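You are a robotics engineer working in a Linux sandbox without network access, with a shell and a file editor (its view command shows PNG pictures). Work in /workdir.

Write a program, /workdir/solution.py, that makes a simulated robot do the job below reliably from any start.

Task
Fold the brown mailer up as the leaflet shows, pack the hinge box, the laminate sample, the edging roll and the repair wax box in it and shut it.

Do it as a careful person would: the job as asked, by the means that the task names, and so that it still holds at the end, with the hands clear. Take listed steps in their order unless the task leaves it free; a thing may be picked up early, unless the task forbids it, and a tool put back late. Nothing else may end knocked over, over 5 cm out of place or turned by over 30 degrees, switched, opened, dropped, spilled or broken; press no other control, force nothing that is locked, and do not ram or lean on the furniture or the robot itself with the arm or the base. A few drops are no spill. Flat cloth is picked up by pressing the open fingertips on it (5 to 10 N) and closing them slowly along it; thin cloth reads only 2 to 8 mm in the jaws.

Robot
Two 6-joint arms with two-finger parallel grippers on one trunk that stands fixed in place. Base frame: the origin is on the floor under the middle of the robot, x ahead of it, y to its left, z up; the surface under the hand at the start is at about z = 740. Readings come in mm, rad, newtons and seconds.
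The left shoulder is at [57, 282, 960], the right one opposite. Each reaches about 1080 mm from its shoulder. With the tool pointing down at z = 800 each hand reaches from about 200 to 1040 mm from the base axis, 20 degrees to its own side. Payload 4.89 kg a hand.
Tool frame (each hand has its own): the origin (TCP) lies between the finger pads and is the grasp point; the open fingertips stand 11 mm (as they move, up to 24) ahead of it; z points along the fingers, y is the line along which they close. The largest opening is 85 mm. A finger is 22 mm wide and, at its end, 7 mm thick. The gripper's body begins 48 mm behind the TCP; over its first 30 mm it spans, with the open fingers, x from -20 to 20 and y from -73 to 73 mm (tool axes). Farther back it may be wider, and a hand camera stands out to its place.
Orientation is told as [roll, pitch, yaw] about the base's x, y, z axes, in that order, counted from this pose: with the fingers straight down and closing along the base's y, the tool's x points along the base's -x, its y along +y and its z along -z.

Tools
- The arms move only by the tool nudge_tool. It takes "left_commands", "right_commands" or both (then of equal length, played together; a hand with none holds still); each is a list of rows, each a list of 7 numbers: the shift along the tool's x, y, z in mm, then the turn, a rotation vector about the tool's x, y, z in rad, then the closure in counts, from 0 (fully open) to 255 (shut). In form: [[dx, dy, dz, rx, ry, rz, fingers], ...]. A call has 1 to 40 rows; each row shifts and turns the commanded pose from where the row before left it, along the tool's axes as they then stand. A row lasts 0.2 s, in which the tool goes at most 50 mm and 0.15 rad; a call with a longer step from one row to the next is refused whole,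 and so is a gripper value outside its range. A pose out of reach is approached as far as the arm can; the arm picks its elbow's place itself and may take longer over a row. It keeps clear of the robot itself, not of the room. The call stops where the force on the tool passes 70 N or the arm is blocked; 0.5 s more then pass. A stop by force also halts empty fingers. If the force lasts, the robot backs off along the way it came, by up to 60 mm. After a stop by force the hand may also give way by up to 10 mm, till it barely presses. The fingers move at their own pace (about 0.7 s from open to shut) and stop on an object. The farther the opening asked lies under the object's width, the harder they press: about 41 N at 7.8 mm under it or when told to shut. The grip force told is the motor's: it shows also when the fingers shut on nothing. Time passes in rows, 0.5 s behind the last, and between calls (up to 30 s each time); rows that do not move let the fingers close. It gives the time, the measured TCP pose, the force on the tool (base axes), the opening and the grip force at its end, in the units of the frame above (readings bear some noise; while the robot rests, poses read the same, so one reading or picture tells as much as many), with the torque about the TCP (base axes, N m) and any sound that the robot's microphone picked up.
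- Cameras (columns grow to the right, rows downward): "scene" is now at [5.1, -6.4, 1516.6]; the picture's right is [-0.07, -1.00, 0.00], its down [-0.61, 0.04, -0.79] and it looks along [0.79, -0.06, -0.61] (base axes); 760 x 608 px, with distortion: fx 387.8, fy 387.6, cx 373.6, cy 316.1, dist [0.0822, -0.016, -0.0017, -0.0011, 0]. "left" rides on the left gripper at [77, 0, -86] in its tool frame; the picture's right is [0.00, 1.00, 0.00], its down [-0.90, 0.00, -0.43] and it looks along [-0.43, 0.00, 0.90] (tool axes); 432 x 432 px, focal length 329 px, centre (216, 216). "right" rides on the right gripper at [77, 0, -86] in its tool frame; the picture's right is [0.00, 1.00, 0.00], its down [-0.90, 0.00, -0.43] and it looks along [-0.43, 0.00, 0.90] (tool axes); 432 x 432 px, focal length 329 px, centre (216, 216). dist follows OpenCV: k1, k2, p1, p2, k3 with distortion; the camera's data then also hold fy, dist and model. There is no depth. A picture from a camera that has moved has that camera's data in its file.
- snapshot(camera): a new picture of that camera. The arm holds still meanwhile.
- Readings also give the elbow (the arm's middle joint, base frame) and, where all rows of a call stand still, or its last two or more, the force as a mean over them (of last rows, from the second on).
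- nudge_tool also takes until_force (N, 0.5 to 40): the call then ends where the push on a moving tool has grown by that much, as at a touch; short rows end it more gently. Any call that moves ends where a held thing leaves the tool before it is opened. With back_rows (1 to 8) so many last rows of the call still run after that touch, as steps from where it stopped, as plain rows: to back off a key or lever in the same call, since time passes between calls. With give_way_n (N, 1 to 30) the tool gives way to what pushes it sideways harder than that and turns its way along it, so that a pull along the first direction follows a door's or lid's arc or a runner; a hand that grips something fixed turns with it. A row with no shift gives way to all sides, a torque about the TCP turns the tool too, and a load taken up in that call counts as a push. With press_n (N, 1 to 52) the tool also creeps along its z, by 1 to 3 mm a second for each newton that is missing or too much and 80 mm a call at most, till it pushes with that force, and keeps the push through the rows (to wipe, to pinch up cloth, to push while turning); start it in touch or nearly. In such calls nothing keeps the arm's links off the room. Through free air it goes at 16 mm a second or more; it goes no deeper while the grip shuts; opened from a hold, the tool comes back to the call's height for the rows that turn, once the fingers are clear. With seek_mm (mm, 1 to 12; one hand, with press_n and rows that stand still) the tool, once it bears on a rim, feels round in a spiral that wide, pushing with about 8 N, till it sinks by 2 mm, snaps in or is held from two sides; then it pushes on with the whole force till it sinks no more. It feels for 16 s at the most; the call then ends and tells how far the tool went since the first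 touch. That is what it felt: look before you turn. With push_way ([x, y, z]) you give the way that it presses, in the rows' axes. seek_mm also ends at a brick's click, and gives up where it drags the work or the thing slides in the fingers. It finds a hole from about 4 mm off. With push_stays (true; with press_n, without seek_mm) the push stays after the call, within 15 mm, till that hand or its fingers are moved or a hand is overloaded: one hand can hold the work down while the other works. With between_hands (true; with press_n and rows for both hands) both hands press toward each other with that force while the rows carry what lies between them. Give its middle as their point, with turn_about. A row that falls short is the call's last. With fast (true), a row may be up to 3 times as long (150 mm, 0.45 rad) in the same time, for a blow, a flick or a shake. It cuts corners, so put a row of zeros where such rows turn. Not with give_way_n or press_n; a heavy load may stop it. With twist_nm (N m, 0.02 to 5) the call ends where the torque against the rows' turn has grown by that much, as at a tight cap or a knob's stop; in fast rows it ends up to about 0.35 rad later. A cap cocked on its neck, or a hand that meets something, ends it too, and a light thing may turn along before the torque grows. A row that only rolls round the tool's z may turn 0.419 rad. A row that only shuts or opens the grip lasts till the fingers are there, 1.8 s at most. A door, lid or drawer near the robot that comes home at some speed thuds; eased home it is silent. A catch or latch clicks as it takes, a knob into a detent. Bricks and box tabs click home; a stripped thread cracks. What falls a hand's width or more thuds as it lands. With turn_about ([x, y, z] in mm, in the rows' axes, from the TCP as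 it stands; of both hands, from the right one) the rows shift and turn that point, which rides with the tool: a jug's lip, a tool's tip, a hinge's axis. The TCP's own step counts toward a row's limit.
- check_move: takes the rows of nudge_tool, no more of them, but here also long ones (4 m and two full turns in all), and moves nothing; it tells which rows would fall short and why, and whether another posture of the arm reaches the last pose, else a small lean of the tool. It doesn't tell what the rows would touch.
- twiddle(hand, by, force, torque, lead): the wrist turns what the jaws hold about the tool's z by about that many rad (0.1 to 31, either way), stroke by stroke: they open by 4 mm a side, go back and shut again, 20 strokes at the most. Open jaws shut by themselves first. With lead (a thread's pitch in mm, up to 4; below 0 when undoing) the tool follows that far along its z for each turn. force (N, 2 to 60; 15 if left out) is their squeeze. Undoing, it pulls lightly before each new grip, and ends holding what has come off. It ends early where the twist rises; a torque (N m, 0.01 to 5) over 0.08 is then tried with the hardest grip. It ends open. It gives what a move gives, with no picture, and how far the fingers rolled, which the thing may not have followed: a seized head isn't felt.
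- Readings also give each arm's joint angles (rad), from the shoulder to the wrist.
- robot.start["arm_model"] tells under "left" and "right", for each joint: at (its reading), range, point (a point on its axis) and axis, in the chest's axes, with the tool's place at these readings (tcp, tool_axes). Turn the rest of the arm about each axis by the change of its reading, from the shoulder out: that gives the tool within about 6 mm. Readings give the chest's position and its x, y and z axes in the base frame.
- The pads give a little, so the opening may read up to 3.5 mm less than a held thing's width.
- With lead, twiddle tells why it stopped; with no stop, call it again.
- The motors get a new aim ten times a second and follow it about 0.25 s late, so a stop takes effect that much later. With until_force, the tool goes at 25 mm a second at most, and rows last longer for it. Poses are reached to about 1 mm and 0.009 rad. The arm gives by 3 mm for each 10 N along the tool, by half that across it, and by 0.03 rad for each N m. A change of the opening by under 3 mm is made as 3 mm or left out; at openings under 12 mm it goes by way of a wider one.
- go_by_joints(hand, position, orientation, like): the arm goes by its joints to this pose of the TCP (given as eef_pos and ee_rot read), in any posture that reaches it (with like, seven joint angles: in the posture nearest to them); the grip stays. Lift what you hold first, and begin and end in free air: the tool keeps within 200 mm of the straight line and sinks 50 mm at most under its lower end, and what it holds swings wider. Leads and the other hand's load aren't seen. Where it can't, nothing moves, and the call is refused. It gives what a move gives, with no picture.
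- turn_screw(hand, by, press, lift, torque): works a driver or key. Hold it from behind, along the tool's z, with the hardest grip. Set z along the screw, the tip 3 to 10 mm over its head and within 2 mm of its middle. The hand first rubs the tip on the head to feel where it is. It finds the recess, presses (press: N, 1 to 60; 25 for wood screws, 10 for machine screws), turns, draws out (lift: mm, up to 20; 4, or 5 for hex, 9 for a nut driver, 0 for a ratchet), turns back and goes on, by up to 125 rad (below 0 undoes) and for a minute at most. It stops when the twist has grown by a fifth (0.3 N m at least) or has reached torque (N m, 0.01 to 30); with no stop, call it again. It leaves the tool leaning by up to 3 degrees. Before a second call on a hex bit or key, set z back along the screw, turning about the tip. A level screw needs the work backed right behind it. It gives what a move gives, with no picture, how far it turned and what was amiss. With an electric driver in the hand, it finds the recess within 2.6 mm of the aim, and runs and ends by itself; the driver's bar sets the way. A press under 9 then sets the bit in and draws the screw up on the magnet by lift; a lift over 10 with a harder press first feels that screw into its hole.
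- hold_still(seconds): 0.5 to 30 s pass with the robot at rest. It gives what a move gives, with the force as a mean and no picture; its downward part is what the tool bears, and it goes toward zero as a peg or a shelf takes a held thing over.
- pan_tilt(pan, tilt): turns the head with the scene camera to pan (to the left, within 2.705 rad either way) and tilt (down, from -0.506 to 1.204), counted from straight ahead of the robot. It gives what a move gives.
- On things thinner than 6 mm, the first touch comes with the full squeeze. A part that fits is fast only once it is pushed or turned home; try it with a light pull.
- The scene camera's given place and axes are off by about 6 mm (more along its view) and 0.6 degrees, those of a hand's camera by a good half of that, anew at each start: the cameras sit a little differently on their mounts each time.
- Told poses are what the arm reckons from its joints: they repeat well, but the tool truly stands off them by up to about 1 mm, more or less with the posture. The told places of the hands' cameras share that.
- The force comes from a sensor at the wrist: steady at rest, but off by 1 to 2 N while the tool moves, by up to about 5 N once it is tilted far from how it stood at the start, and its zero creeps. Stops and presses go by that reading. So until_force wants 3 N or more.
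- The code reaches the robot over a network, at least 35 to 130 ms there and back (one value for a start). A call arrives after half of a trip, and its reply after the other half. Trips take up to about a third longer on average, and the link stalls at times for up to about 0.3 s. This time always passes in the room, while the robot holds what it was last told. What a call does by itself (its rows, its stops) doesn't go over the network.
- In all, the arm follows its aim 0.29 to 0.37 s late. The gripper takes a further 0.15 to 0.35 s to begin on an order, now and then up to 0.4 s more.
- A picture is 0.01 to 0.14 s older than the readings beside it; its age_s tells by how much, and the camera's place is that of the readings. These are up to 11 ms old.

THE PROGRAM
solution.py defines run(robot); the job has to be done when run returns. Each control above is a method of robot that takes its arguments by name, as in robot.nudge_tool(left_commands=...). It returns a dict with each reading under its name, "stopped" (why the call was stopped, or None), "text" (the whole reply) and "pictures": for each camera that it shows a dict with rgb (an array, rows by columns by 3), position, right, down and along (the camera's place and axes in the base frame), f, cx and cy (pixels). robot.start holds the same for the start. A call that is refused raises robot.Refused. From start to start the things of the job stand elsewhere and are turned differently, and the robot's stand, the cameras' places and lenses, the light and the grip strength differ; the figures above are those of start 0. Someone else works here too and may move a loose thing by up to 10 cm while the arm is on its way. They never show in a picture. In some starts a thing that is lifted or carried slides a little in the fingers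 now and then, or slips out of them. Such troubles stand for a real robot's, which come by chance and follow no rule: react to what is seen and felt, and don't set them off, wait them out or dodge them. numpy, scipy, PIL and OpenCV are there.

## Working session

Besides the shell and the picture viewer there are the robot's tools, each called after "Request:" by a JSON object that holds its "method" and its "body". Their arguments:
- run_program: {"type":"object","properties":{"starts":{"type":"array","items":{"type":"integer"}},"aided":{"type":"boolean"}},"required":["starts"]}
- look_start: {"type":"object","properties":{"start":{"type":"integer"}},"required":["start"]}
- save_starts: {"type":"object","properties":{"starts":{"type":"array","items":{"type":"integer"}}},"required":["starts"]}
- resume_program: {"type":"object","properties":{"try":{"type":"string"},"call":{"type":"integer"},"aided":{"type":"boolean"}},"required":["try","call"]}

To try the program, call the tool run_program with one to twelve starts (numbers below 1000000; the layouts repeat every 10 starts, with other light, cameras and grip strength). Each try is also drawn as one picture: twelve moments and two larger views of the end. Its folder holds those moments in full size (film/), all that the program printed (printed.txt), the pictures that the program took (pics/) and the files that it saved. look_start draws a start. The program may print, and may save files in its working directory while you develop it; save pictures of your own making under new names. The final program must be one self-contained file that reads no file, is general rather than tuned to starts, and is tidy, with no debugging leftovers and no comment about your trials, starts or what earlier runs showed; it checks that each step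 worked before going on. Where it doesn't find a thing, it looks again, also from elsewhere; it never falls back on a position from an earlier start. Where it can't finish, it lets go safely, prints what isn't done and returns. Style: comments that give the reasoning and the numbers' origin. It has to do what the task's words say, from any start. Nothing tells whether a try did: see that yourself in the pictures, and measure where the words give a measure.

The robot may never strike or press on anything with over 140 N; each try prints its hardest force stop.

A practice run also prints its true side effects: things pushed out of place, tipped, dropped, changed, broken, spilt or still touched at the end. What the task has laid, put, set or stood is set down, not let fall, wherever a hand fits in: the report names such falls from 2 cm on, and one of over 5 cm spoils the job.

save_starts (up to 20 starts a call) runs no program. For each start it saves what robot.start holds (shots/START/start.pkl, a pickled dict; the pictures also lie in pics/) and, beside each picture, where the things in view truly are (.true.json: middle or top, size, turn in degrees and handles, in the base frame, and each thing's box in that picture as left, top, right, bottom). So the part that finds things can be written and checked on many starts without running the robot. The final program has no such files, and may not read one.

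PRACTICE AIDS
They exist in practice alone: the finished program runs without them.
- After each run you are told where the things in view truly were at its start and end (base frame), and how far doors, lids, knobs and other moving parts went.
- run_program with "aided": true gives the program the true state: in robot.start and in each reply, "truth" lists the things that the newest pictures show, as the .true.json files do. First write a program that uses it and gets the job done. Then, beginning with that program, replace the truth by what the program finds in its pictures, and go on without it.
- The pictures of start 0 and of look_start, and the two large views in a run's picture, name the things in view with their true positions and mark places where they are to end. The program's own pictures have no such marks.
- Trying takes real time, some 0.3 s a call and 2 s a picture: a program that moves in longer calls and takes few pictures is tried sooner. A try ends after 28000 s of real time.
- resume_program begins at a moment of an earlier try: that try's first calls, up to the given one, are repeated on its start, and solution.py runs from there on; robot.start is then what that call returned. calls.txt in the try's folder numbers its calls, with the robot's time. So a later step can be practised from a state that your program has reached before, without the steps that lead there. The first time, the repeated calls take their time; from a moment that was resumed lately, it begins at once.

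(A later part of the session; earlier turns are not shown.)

Request:
{"method": "resume_program", "body": {"try": "031_start4", "call": 125, "aided": true}}

```text
start 4: the program ran to its end; ended at 343 s after 42 calls; force stops 0; side effects: none; picture: runs/032_start4/film.png
truly, at the start (base frame, mm): brown mailer middle [745.0, 28.0, 741.0], turned -101.0 degrees; hinge box middle [750.0, 361.0, 749.0], turned -165.0 degrees; brown mailer inside top [749.0, 28.0, 743.0], turned -101.0 degrees; laminate sample middle [797.0, -330.0, 749.0], turned -84.0 degrees; edging roll middle [701.0, -380.0, 749.0], turned 41.0 degrees; repair wax box middle [930.0, 274.0, 748.0], turned 171.0 degrees; brown mailer left front ear middle [678.0, 173.0, 741.0], turned to -0.0 degrees (shut 90.0, open 0.0); brown mailer left wall top middle [778.0, 195.0, 741.0], turned to 0.0 degrees (shut 90.0, open 0.0); brown mailer left outer wall middle [771.0, 161.0, 741.0], turned to 0.0 degrees (shut 90.0, open 0.0); brown mailer left inner wall middle [784.0, 229.0, 741.0], turned to 0.0 degrees (shut 90.0, open 0.0); brown mailer front wall middle [652.0, 47.0, 741.0], turned to 0.0 degrees (shut 90.0, open 0.0); brown mailer right inner wall middle [706.0, -172.0, 741.0], turned to 0.0 degrees (shut 90.0, open 0.0); brown mailer right wall top middle [713.0, -138.0, 741.0], turned to 0.0 degrees (shut 90.0, open 0.0); brown mailer left back ear middle [862.0, 137.0, 741.0], turned to 0.0 degrees (shut 90.0, open 0.0); brown mailer right outer wall middle [719.0, -104.0, 741.0], turned to 0.0 degrees (shut 90.0, open 0.0); brown mailer right back ear middle [813.0, -116.0, 741.0], turned to 0.0 degrees (shut 90.0, open 0.0)
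truly, at the end (base frame, mm): brown mailer middle [740.0, 13.0, 741.0], turned -52.0 degrees; hinge box middle [750.0, 361.0, 749.0], turned -165.0 degrees; brown mailer inside top [743.0, 16.0, 743.0], turned -52.0 degrees; laminate sample middle [797.0, -330.0, 749.0], turned -84.0 degrees; edging roll middle [701.0, -380.0, 749.0], turned 41.0 degrees; repair wax box middle [930.0, 274.0, 748.0], turned 171.0 degrees; brown mailer left lid wing middle [745.0, 163.0, 861.0], turned to 1.3 degrees (shut 90.0, open 0.0); brown mailer right wall top middle [820.0, -90.0, 798.0], turned to 92.7 degrees (shut 90.0, open 0.0); brown mailer right lid wing middle [861.0, -18.0, 871.0], turned to 73.8 degrees (shut 90.0, open 0.0); brown mailer right inner wall middle [801.0, -64.0, 811.0], turned to 4.7 degrees (shut 90.0, open 0.0); brown mailer left wall top middle [679.0, 93.0, 805.0], turned to 79.2 degrees (shut 90.0, open 0.0); brown mailer right outer wall middle [813.0, -80.0, 769.0], turned to 61.3 degrees (shut 90.0, open 0.0); brown mailer right front ear middle [774.0, -89.0, 773.0], turned to 87.4 degrees (shut 90.0, open 0.0); brown mailer right back ear middle [831.0, -44.0, 773.0], turned to 86.9 degrees (shut 90.0, open 0.0); brown mailer left outer wall middle [677.0, 95.0, 773.0], turned to 89.6 degrees (shut 90.0, open 0.0); brown mailer left inner wall middle [681.0, 90.0, 775.0], turned to 100.1 degrees (shut 90.0, open 0.0)
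truly, parts that move: brown mailer left front ear turns from 90 (shut) to 0 (open) degrees: -0 at the start, -0 to 89.7 on the way, 89.6 at the end; brown mailer left wall top turns from 90 (shut) to 0 (open) degrees: 0 at the start, 0 to 80.3 on the way, 79.2 at the end; brown mailer left outer wall turns from 90 (shut) to 0 (open) degrees: 0 at the start, 0 to 90.1 on the way, 89.6 at the end; brown mailer left inner wall turns from 90 (shut) to 0 (open) degrees: 0 at the start, 0 to 111.3 on the way, 100.1 at the end; brown mailer front wall turns from 90 (shut) to 0 (open) degrees: 0 at the start, 0 to 91.2 on the way, 88 at the end; brown mailer right inner wall turns from 90 (shut) to 0 (open) degrees: 0 at the start, -10.3 to 12.9 on the way, 4.7 at the end; brown mailer right wall top turns from 90 (shut) to 0 (open) degrees: 0 at the start, -12.3 to 98.5 on the way, 92.7 at the end; brown mailer left back ear turns from 90 (shut) to 0 (open) degrees: 0 at the start, 0 to 0 on the way, 0 at the end
,-0.3] | [0,0,1] y0 t0 | bw=91 fw=91 lfe=90 liw=100 low=90 lwt=79 rfe=88
137 raise50 L[-21,12,4] F[-1.4,-0.4,28.9] R[150,-60,22] F[0.3,-5.0,-3.1] | [0,0,1] y0 t0 | bw=91 fw=91 lfe=90 liw=100 low=90 lwt=79 rfe=88 row=47
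138 raise90 L[-21,12,4] F[-1.9,-1.1,29.6] R[116,-60,46] F[4.7,-2.4,-3.4] | [0,0,1] y0 t0 | bw=90 fw=91 lfe=90 liw=100 low=90 lwt=79 rfe=89 riw=-10 row=86 rwt=-12
140 opened L[-20,15,3] F[4.6,9.5,26.9] R[144,-28,107] F[3.8,-6.9,-2.2] | [1,17,2] y11 t0 | bw=88 fw=91 lfe=90 liw=100 low=90 lwt=79 rfe=90 riw=2 row=89 rwt=3
141 ch90 L[-20,15,4] F[3.8,10.9,26.3] R[86,-24,62] F[2.9,-10.4,3.6] | [-1,25,1] y16 t0 | bw=88 fw=91 lfe=90 liw=100 low=90 lwt=79 rfe=90 riw=13 row=87 rwt=49
142 roll13 L[-19,13,3] F[6.1,6.8,26.3] R[90,-8,31] F[-18.1,-10.3,30.0] | [-2,31,1] y22 t0 | bw=87 fw=90 lfe=90 liw=100 low=90 lwt=79 rfe=88 riw=10 row=66 rwt=94
143 pinch 38.1 15.5 L[-19,13,3] F[7.4,6.6,26.4] R[91,-8,31] F[-20.5,-11.0,28.8] | [-2,31,1] y22 t0 | bw=87 fw=89 lfe=90 liw=100 low=90 lwt=79 rfe=88 riw=9 row=66 rwt=94
144 down3 L[-19,13,3] F[7.0,7.0,25.8] R[94,-7,23] F[-10.1,-12.6,43.2] | [-2,31,1] y22 t0 | bw=87 fw=88 lfe=90 liw=100 low=90 lwt=79 rfe=88 riw=9 row=65 rwt=97
145 down-2 L[-19,13,3] F[7.2,7.5,25.1] R[94,-7,23] F[-8.1,-14.2,54.1] | [-2,31,1] y22 t0 | bw=87 fw=88 lfe=90 liw=100 low=90 lwt=79 rfe=88 riw=9 row=65 rwt=97
149 pinch 42.0 11.3 L[-19,13,3] F[5.5,4.8,28.2] R[96,-8,24] F[-12.1,-1.2,-0.8] | [-3,32,1] y23 t0 | bw=88 fw=86 lfe=90 liw=100 low=90 lwt=79 rfe=88 riw=8 row=65 rwt=97
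150 down12 L[-19,13,3] F[5.7,5.8,27.1] R[95,-7,24] F[-11.8,-6.5,25.6] | [-3,32,1] y23 t0 | bw=88 fw=86 lfe=90 liw=100 low=90 lwt=79 rfe=88 riw=8 row=65 rwt=97
151 down7 L[-19,13,3] F[6.1,6.9,26.4] R[95,-7,23] F[-10.1,-8.2,35.5] | [-3,32,1] y23 t0 | bw=88 fw=86 lfe=90 liw=100 low=90 lwt=79 rfe=88 riw=8 row=65 rwt=97
152 down2 L[-19,13,3] F[6.1,7.1,25.8] R[95,-6,23] F[-9.2,-9.9,44.7] | [-3,32,1] y23 t0 | bw=88 fw=87 lfe=90 liw=100 low=90 lwt=79 rfe=88 riw=8 row=65 rwt=97
153 down-3 L[-19,13,3] F[6.4,7.6,25.3] R[95,-5,23] F[-7.7,-11.5,55.4] | [-3,32,1] y23 t0 | bw=88 fw=87 lfe=90 liw=100 low=90 lwt=79 rfe=88 riw=8 row=65 rwt=97
False
TEXT 163 ['stopped in row 3 (right hand): the held thing left the tool; the commanded pose is now the measured one']
[740.3  13.4 740. ] -52.0
165 look  | [0,0,1] y-0 t0 | bw=88 fw=88 lwt=79 l=-26 rbe=87 rfe=87 riw=5 rlw=74 row=61
[740.3  13.3 740. ] -52.1
167 look  | [0,0,1] y0 t0 | liw=100 low=90 lwt=79 rbe=87 rfe=87 riw=5 rlw=74 row=61 rwt=93
```

```bash
cd /workdir && cat dev/lib1.py && cat dev/st1.py
```

```text
import numpy as np, cv2, json, pickle, math, re
from scipy.spatial.transform import Rotation as Rot
R0 = np.diag([-1.0, 1.0, -1.0])
TIP=24.1
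def rpy2R(rpy): return Rot.from_euler('xyz', rpy).as_matrix() @ R0
def R2rpy(R): return Rot.from_matrix(R @ R0.T).as_euler('xyz')
def counts(gap): return int(round(np.clip(255*(1-gap/85.2),0,255)))
def unit(v): v=np.array(v,float); return v/np.linalg.norm(v)
def sind(a): return math.sin(math.radians(a))
def cosd(a): return math.cos(math.radians(a))
def rot(axis,deg): return Rot.from_rotvec(unit(axis)*math.radians(deg)).as_matrix()
U,V,W=np.eye(3)
def ori(cam=-90, lean=0, toward=0):
    """cam: azimuth (deg, from +u to +v) of the camera side; the wrist leans by lean toward azimuth toward"""
    x=np.array([cosd(cam),sind(cam),0]); z=-W
    R=np.stack([x,np.cross(z,x),z],1)
    return rot([-sind(toward),cosd(toward),0],lean)@R
class Frame:
    def __init__(s,x,y,yaw,z=740.0):
        s.o=np.array([x,y,z],float); s.yaw=yaw; s.R=rot(W,yaw)
    def pose(s,p,R,off=(0,0,TIP)):
        Rw=s.R@R
        return s.o+s.R@np.array(p,float)-Rw@np.array(off,float), Rw
    def local(s,p): return s.R.T@(np.array(p)-s.o)
def split(R):
    up=-R[:,2]; ax=np.cross(W,up); n=np.linalg.norm(ax); sw=ax/max(n,1e-9)*math.atan2(n,up[2])
    T=Rot.from_rotvec(-sw).as_matrix()@R@R0.T
    return np.array([sw[0],sw[1],math.atan2(T[1,0],T[0,0])])
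def join(a): return Rot.from_rotvec([a[0],a[1],0]).as_matrix()@Rot.from_rotvec([0,0,a[2]]).as_matrix()@R0
class Rig:
    def __init__(s, robot, resume=None):
        s.r = robot; s.last = robot.start; s.log={}; s.heard=[]
        if resume:
            s.log={k:v for k,v in pickle.load(open(f'/workdir/runs/{resume[0]}/cmd.pkl','rb')).items() if k<=resume[1]}
            s.cmd,s.grip=map(dict,s.log[max(s.log)]); s.n=resume[1]
            if 'left_eef_pos' not in s.last: s.last=robot.hold_still(seconds=0.5); s.n+=1
            return
        if 'left_eef_pos' not in s.last: s.last=robot.hold_still(seconds=0.5)
        s.grip = {h:int(round(np.clip(255*(1-s.last[h+'_finger_gap']/85.2),0,255))) for h in ('left','right')}
        s.cmd = {h:s.pose(h) for h in ('left','right')}
        s.n=0
    def pose(s,h): return np.array(s.last[h+'_eef_pos'],float), rpy2R(s.last[h+'_ee_rot'])
    def force(s,h): return np.array(s.last[h+'_wrist_force'])
    def tip(s,h,off=(0,0,TIP)):
        p,R=s.pose(h); return p+R@np.array(off,float)
    def move(s,left=None,right=None,step=45,turn=0.14,gl=None,gr=None,rest=0,**kw):
        ways={h:(w if isinstance(w,list) else [w]) for h,w in (('left',left),('right',right)) if w is not None}
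        for h,g in (('left',gl),('right',gr)):
            if g is not None: s.grip[h]=g; ways.setdefault(h,[s.cmd[h]])
        n=max(len(w) for w in ways.values())
        cur={h:(*s.cmd[h],s.grip[h]) for h in ways}; dense={h:[] for h in ways}
        for i in range(n):
            tg={h:w[min(i,len(w)-1)] for h,w in ways.items()}
            tg={h:(t[0],t[1],counts(t[2]) if len(t)>2 else cur[h][2]) for h,t in tg.items()}
            rv={h:split(tg[h][1])-split(cur[h][1]) for h in ways}
            k=max(1,*[int(np.ceil(max(np.linalg.norm(tg[h][0]-cur[h][0])/step,np.linalg.norm(rv[h])*1.15/turn)-1e-6)) for h in ways])
            for h in ways:
                for j in range(1,k+1):
                    dense[h].append((cur[h][0]+(tg[h][0]-cur[h][0])*j/k, join(split(cur[h][1])+rv[h]*j/k), round(cur[h][2]+(tg[h][2]-cur[h][2])*j/k)))
                cur[h]=tg[h]
        for h in ways: dense[h]+=[dense[h][-1]]*rest
        N=len(next(iter(dense.values()))); a=0
        while a<N:
            want=dict(s.cmd); st=s.play({h:dense[h][a:a+40] for h in ways},**kw)
            if not st: a+=40; continue
            k=a+int(re.search(r'row (\d+)',st).group(1))-1
            for h in ways: s.grip[h]=dense[h][k][2]
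            back={h:want[h] for h in want if h not in ways and np.linalg.norm(want[h][0]-s.cmd[h][0])>2}
            if back: s.play({h:[(s.cmd[h][0]+(p-s.cmd[h][0])*j/3,R,s.grip[h]) for j in (1,2,3)] for h,(p,R) in back.items()})
            if 'left the tool' not in st: s.last['stopped']=st; break
            for h in ways:
                (p,R),(q,Q,c)=s.cmd[h],dense[h][k]; m=int(max(np.linalg.norm(q-p)/step,np.linalg.norm(split(Q)-split(R))*1.15/turn))
                dense[h][k:k]=[(p+(q-p)*j/(m+1),join(split(R)+(split(Q)-split(R))*j/(m+1)),c) for j in range(1,m+1)]
            N=max(len(d) for d in dense.values())
            for d in dense.values(): d+=[d[-1]]*(N-len(d))
            a=k
        return s.last
    def play(s,dense,**kw):
        args={}
        for h,way in dense.items():
            rows=[]; p,R=s.cmd[h]
            for q,Q,c in way:
                rows.append([float(x) for x in (*(R.T@(q-p)),*Rot.from_matrix(R.T@Q).as_rotvec())]+[int(c)]); p,R=q,Q
            args[h+'_commands']=rows; s.cmd[h]=(p,R); s.grip[h]=c
        s.last=s.r.nudge_tool(**args,**kw); s.n+=1; st=s.last['stopped']
        extra=[l[:130] for l in s.last['text'].split('\n') if not l.startswith(('t:','left_','right_','chest','head','left joints allow','right joints allow','stops so far'))]
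        if extra and 'as was asked' not in (st or ''): print('TEXT',s.n,extra)
        s.heard+=re.findall('click',s.last['text'])
        if st: s.cmd={h:s.pose(h) for h in s.cmd}
        s.keep()
        if 'out of reach' in s.last['text'] or 'short' in s.last['text']: raise RuntimeError('short')
        return st
    def wait(s,t): s.last=s.r.hold_still(seconds=t); s.n+=1
    def keep(s):
        s.log[s.n]=(dict(s.cmd),dict(s.grip)); pickle.dump(s.log,open('cmd.pkl','wb'))
    def one(s,h,way,g=None,**kw): return s.move(**{h:way,'g'+h[0]:g},**kw)
    def shifted(s,h,d): return s.cmd[h][0]+np.array(d,float), s.cmd[h][1]
    def snap(s,c):
        r=s.r.snapshot(camera=c); s.n+=1
        if 'truth' in r: s.last=dict(s.last,truth=r['truth'])
        return r['pictures'][c]
    def truth(s): return {t['name'].replace('brown mailer ',''):t for t in s.last['truth']}
    def ang(s,*names):
        T=s.truth(); return [T[n]['now'] if n in T else None for n in names]
    def frame(s):
        T=s.truth(); m=T['brown mailer']; return Frame(m['centre'][0],m['centre'][1],m['yaw'])
    def show(s,tag,F,hands=('left','right')):
        T=s.truth() if 'truth' in s.last else {}
        ang=' '.join(f"{''.join(w[0] for w in n.split())}={t['now']:.0f}" for n,t in sorted(T.items()) if 'now' in t and abs(t['now'])>1.6)
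        m=T.get('brown mailer')
        ms=f"{np.round(F.local(m['centre'])).astype(int).tolist()} y{m['yaw']-F.yaw:.0f} t{m['tilt']}" if m else ''
        hs=' '.join(f"{h[0].upper()}{np.round(F.local(s.tip(h))).astype(int).tolist()} F{np.round(F.R.T@s.force(h),1).tolist()}" for h in hands)
        print(f"{s.n} {tag} {hs} | {ms} | {ang}".replace(', ',','))
PIV={'back wall':(0,64),'front wall':(0,-64),'left outer wall':(-103.4,0),'right outer wall':(103.4,0)}
FLAT={'left back ear':(-100,96.5),'right back ear':(100,96.5),'left front ear':(-100,-96.3),'right front ear':(100,-96.3),'left inner wall':(-173.1,0),'right inner wall':(173.1,0),'left wall top':(-166.3,0),'right wall top':(166.3,0),'lid':(0,127),'tuck flap':(0,251.7),'left lid wing':(-92.2,188),'right lid wing':(92.2,188)}
def tframe(g):
    T=g.truth(); A=[(0,0)];B=[T['brown mailer']['centre'][:2]]
    for n,t in T.items():
        if n in PIV: A.append(PIV[n]);B.append(t['pivot'][:2])
        elif n in FLAT and t['pivot'][2]<743 and t['centre'][2]<743: A.append(FLAT[n]);B.append(t['pivot'][:2])
    A=np.array(A,float);B=np.array(B,float)
    if len(A)<3: return g.frame()
    a=A-A.mean(0);b=B-B.mean(0); y=math.atan2((a[:,0]*b[:,1]-a[:,1]*b[:,0]).sum(),(a*b).sum())
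    o=B.mean(0)-rot(W,math.degrees(y))[:2,:2]@A.mean(0)
    return Frame(o[0],o[1],math.degrees(y))
def wrap(a): return (a+180)%360-180
WORLD=Frame(0,0,-90)
def drag(g,goal):
    RL=WORLD.R@ori(-90,20,180); RR=WORLD.R@ori(-90,20,0)
    def at(p,R,w): return np.array([p[0],p[1],740+w])-R@[0,0,TIP],R
    for it in range(8):
        F=tframe(g); dy=wrap(goal.yaw-F.yaw)
        print('drag',F.o,F.yaw)
        if abs(dy)<1 and np.linalg.norm(F.o-goal.o)<3: return F
        c0=F.o+F.R@[0,40,0]; c1=goal.o+goal.R@[0,40,0]
        d=np.clip(dy,-50,50)
        def pts(t):
            c=c0+(c1-c0)*t; e=rot(W,d*(t-.5))@[0,105,0]; return c+e,c-e
        l,r=pts(0)
        g.move(left=[at(l,RL,40),at(l,RL,12)],right=[at(r,RR,40),at(r,RR,12)],gl=255,gr=255)
        ts=np.linspace(0,1,8)
        g.move(left=at(l,RL,0),right=at(r,RR,0),step=4); g.show('press',F)
        g.move(left=[at(pts(t)[0],RL,0) for t in ts],right=[at(pts(t)[1],RR,0) for t in ts],step=8); g.show('dragged',F)
        l,r=pts(1)
        g.move(left=at(l,RL,40),right=at(r,RR,40),step=10)
    return tframe(g)
def sync(g,*hs):
    for h in hs: g.cmd[h]=g.pose(h)
HAND={1:'right',-1:'left'}
def az(s,a): return a if s>0 else 180-a
def ext(gap): return math.sqrt(56.8**2-(gap/2-5.4)**2)-43+10.6
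def counts(gap): return int(round(np.clip(255*(1-gap/85.2),0,255)))
def panel(F,hinge,out,th,r,R,along=(0,0,0),gap=0):
    """tip against the outer face of a panel that hinges at `hinge`, lies along `out` when flat and is raised by th"""
    out=np.array(out,float); d=out*cosd(th)+W*sind(th); n=out*sind(th)-W*cosd(th)
    p=np.array(hinge,float)+along+d*r+n*(1.5+gap+11*abs(n@R[:,0])+7*abs(n@R[:,1]))
    return F.pose(p,R)
def lin(x,xs,ys): return float(np.interp(x,xs,ys))
def hold(g,F,h,u,v,R,depth=20,gap=0):
    low=3+11*abs(R[2,0])+(7+gap/2)*abs(R[2,1]); o=(0,0,ext(gap))
    g.one(h,[F.pose([u,v,low+8],R,o)],step=30)
    g.one(h,[F.pose([u,v,low],R,o),F.pose([u,v-0.2*depth,low-depth],R,o)],step=5)
def release(g,h,dz=90):
    p,R=g.cmd[h]; m=g.pose(h)[0]
    for way,step in (([(m+[0,0,5],R)],8),([(m+[0,0,dz],R)],40)):
        while g.one(h,way,step=step)['stopped']: pass
RLOW=ori(-90,40,-90); RSCOOP=ori(180,50,0); OPEN=(0,0,10.6)
def bw_way(F,th):
    R=ori(180,lin(th,[95,135],[50,42]),lin(th,[90,115],[0,55]))
    return panel(F,(0,64,1.5),V,th,lin(th,[105,122],[135,50]),R,U*lin(th,[95,130],[72,40]),gap=lin(th,[0,60,90,100,120],[0,0,5,5,0]))
def fw_way(F,th):
    R=ori(-90,lin(th,[20,90],[45,25]),lin(th,[20,90],[-90,-40]))
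    return panel(F,(0,-64,1.5),-V,th,47,R,U*32)
def back_wall(g,F):
    P=F.pose; RS=RSCOOP; RL=ori(-90,25,-90)
    g.move(left=[P([0,-112,80],RL,OPEN),P([0,-112,14],RL,OPEN)],right=[P([175,199,130],RS)],gl=0,gr=255)
    g.move(left=[P([0,-112,7],RL,OPEN),P([0,-111,-6],RL,OPEN),P([0,-107,-20],RL,OPEN)],step=5); g.show('seesaw',F)
    g.move(right=[P([175,199,55],RS),P([130,199,13],RS),P([105,199,13],RS)],step=15); g.show('under',F)
    g.move(left=[P([0,-111,-6],RL,OPEN),P([0,-112,15],RL,OPEN)],step=5); g.show('let go',F)
    g.move(left=[P([0,-100,50],RL,OPEN),P([0,-10,45],RLOW,OPEN)]); g.move(left=P([0,-10,22],RLOW,OPEN),step=6)
    hold(g,F,'left',0,-10,RLOW,gap=85); g.show('hold',F)
    g.move(right=P([72,199,13],RS),step=10); g.show('in',F)
    F=tframe(g)
    for ths in ([10,20,30,40,50,60,70,80,90],[100,105,110,115,120,125,130,135],[145,155,165,175,180]):
        g.move(right=[bw_way(F,t) for t in ths],step=12); g.show(f'bw{ths[-1]}',F)
    crush(g,F,'right')
    g.move(right=[bw_way(F,t) for t in (170,155,140,130,120,110,100,90,80)],step=14); g.show('back',F)
    g.move(right=g.shifted('right',F.R@[110,10,20]),step=25); g.show('out',F)
    release(g,'left')
def crush(g,F,h):
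    for k in range(5):
        if g.tip(h)[2]<740+24 or g.force(h)[2]>50: break
        g.one(h,g.shifted(h,[0,0,-5]),step=5); g.show('down',F)
    g.wait(4)
def rhold(s): return ori(-90,30,az(s,-8))
def base_hold(g,F,s):
    h=HAND[s]; g.one(h,F.pose([s*70,0,110],rhold(s)),g=255); hold(g,F,h,s*25,18,rhold(s))
def mid_hold(g,F,s):
    h=HAND[s]; R=ori(az(-s,-60),15,az(-s,185)); g.one(h,F.pose([s*45,12,120],R),g=255); hold(g,F,h,s*20,12,R,depth=18)
def park(g,F,s):
    h=HAND[s]; release(g,h,110); g.one(h,F.pose([s*220,-10,160],ori(-90,20,az(s,0))))
def front_wall(g,F):
    P=F.pose; R=ori(-90,45,-90)
    g.move(right=[P([220,20,200],RSCOOP),(P([32,-160,100],R)),P([32,-150,-25],R)])
    for ths in ([-22,-10,0,15,30,45,60,75,90],[105,120,135,145,155,168,180]):
        g.move(right=[fw_way(F,t) for t in ths],step=10); g.show(f'fw{ths[-1]}',F)
    crush(g,F,'right')
    g.move(right=[fw_way(F,t) for t in (170,155,140,120,100,80)],step=10); g.show('back',F)
    g.move(right=g.shifted('right',F.R@[0,-10,70]),step=25); g.show('out',F)
```

```bash
cd /workdir && cat dev/st2.py && cat dev/run.py && cat mk && ls dev runs | head -80
```

```text
def ear_way(F,s,f,ph):
    if f>0: R=ori(az(s,lin(ph,[30,100],[0,-70])),lin(ph,[60,130],[35,25]),az(s,lin(ph,[-50,0,90,130],[20,0,-50,-80])))
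    else: R=ori(az(s,lin(ph,[0,120],[-90,-20])),15,az(s,lin(ph,[60,140],[-20,50])))
    d=np.array([s*cosd(ph),-f*sind(ph),0]); n=np.array([s*sind(ph),f*cosd(ph),0])
    p=np.array([100*s,f*64,26])+lin(ph,[-55,-20],[66,44])*d+n*(1.5+11*abs(n@R[:,0])+7*abs(n@R[:,1]))
    return F.pose(p,R)
def ear(g,F,s,f,start=-55):
    h=HAND[s]; p,R=ear_way(F,s,f,start)
    g.one(h,[F.pose([s*220,0,130],R)]*(f>0)+[(p+F.R@[s*75,0,70],R)],g=255); g.one(h,[(p+F.R@[s*50,f*8,0],R),(p+F.R@[0,f*8,0],R),(p,R)],step=25)
    g.one(h,[ear_way(F,s,f,a) for a in (-40,-20,0,15,30,45,60,75,90)],step=15); g.show('ear90',F)
    g.one(h,[ear_way(F,s,f,a) for a in (105,120,135,150,162)],step=15,rest=10); g.show('ear162',F)
    g.one(h,[ear_way(F,s,f,a) for a in (140,120,100,80)],step=25)
    g.one(h,g.shifted(h,F.R@[s*40,-15*(f>0),80])); g.show('earout',F)
RV=ori(-90,0,0); RF=ori(-90,45,-90)
def raise_way(F,s,a):
    k=1.5+15.5*cosd(a)+9*sind(a)
    p=np.array([s*(103.4+52*cosd(a)+k*sind(a)),-65.5,1.5+52*sind(a)-k*cosd(a)])
    return F.pose(p,ori(-90,45,az(s,lin(a,[30,90],[-90,-55]))),(0,0,TIP-8))
def raise_side(g,F,s,a0=-8):
    h=HAND[s]; p,R=raise_way(F,s,a0)
    g.one(h,[(p+F.R@[0,-50,110],R),(p+F.R@[0,-40,0],R)],g=255); g.one(h,(p,R),step=12); g.show('under',F)
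    g.one(h,[raise_way(F,s,a) for a in np.linspace(a0,50,6)],step=8); g.show('raise50',F)
    g.one(h,[raise_way(F,s,a) for a in (60,70,80,87)],step=8); g.show('raise90',F)
def leave_side(g,F,s):
    h=HAND[s]; g.one(h,[raise_way(F,s,a) for a in (75,60,45,30)],step=15); g.show('left',F)
def chain_way(F,s,c,G):
    off=(0,s*(G/2+7),ext(G)); c1=min(90,c); r=lin(c,[0,90],[46,44])
    p=np.array([103.4-6.8*sind(c1)-r*sind(c)+1.5*cosd(c),64.4+6.8*cosd(c1)+r*cosd(c)+1.5*sind(c)])
    return F.pose([s*p[0],-22,p[1]],RV,off)
def pinch(F,s,G,w,uo,v=0): return (*F.pose([s*(uo-max(G,10)/2),v,w],RV,(0,0,ext(G))),G)
def roll(g,F,s,G=55):
    h=HAND[s]
    g.one(h,[F.pose([s*120,-55,105],ori(-90,30,az(s,-55))),F.pose([s*142,-22,112],RV)],step=15)
    g.one(h,g.cmd[h],g=counts(G)); g.show('opened',F)
    g.one(h,[chain_way(F,s,a,G) for a in (0,10,20,30,45,60,75,90)],step=8); g.show('ch90',F)
    g.one(h,[pinch(F,s,*a) for a in ((G,56,111,-22),(G,42,108,-22),(45,32,106,-18),(36,22,106,-12),(28,17,106,-8),(20,17,105.5,-8),(13,17,105.5,-8))],step=5,rest=1); g.show('roll13',F)
    g.heard=[]
    for top in (17,26):
        g.one(h,pinch(F,s,6,top,105.5,-8),step=5,rest=2); g.show(f'pinch {g.last[h+"_finger_gap"]} {g.last[h+"_grip_force"]}',F)
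        for w in range(top-14,top-40,-5):
            g.one(h,pinch(F,s,6,w,105.5,-8),step=4); g.show(f'down{w}',F)
            if g.heard.count('click')>=2 or g.force(h)[2]>48 or g.tip(h)[2]<740+7: break
        g.one(h,(g.pose(h)[0]+[0,0,1],g.cmd[h][1]),step=8)
        if g.heard.count('click')>=2: return True
        g.one(h,g.cmd[h],g=counts(14)); g.one(h,pinch(F,s,14,26,105.5,-8),step=5)
    return False
def let_go(g,F,s):
    h=HAND[s]; g.one(h,g.cmd[h],g=counts(24)); release(g,h,100)
def square_walls(g,F,s):
    h=HAND[s]; R=ori(-90,25,az(s,-60))
    g.one(h,[F.pose([s*70,-100,100],R),F.pose([s*60,-95,48],R)]); g.one(h,[F.pose([s*60,-73,48],R)],step=6,rest=2); g.show('front',F)
    R2=ori(-90,40,az(s,0))
    g.one(h,[F.pose([s*60,-95,48],R),F.pose([s*100,-95,110],R),F.pose([s*215,20,150],R2),F.pose([s*200,140,145],R2),F.pose([s*125,140,140],R2)])
    g.one(h,F.pose([s*125,78,148],R2),step=10); g.show('back',F)
    g.one(h,[F.pose([s*125,135,140],R2),F.pose([s*200,135,145],R2)],step=15); g.one(h,F.pose([s*200,-40,140],R2)); g.show('squared',F)
def look(g):
    g.snap('scene'); F=tframe(g); print(F.o.round(1),round(F.yaw,1)); g.show('look',F,()); return F
def run(robot):
    g=Rig(robot,('031_start4',125)); F=look(g)
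    g.one('left',F.pose([-220,-10,160],ori(-90,20,180))); park(g,F,1); mid_hold(g,F,-1); F=look(g)
    raise_side(g,F,1); print(roll(g,F,1)); park(g,F,-1)
    g.one('right',g.shifted('right',[70,0,0]),step=15); let_go(g,F,1); F=look(g); g.one('right',F.pose([220,-10,160],ori(-90,20,0))); look(g)
#!/bin/sh
cd /workdir; cat dev/lib1.py dev/st?.py dev/run.py > solution.py; python3 -m py_compile solution.py
dev:
col.py
crop.py
geo.py
kin.py
lib0.py
lib1.py
ortho.py
run.py
st1.py
st2.py

runs:
002_start5
003_start5
004_start5
005_start5
006_start5
007_start5
008_start5
009_start5
010_start5
011_start5
012_start4
013_start4
014_start4
015_start4
016_start4
017_start4
018_start4
019_start4
020_start4
021_start4
022_start4
023_start4
024_start4
025_start4
026_start4
027_start4
028_start4
029_start4
030_start4
031_start4
032_start4
```

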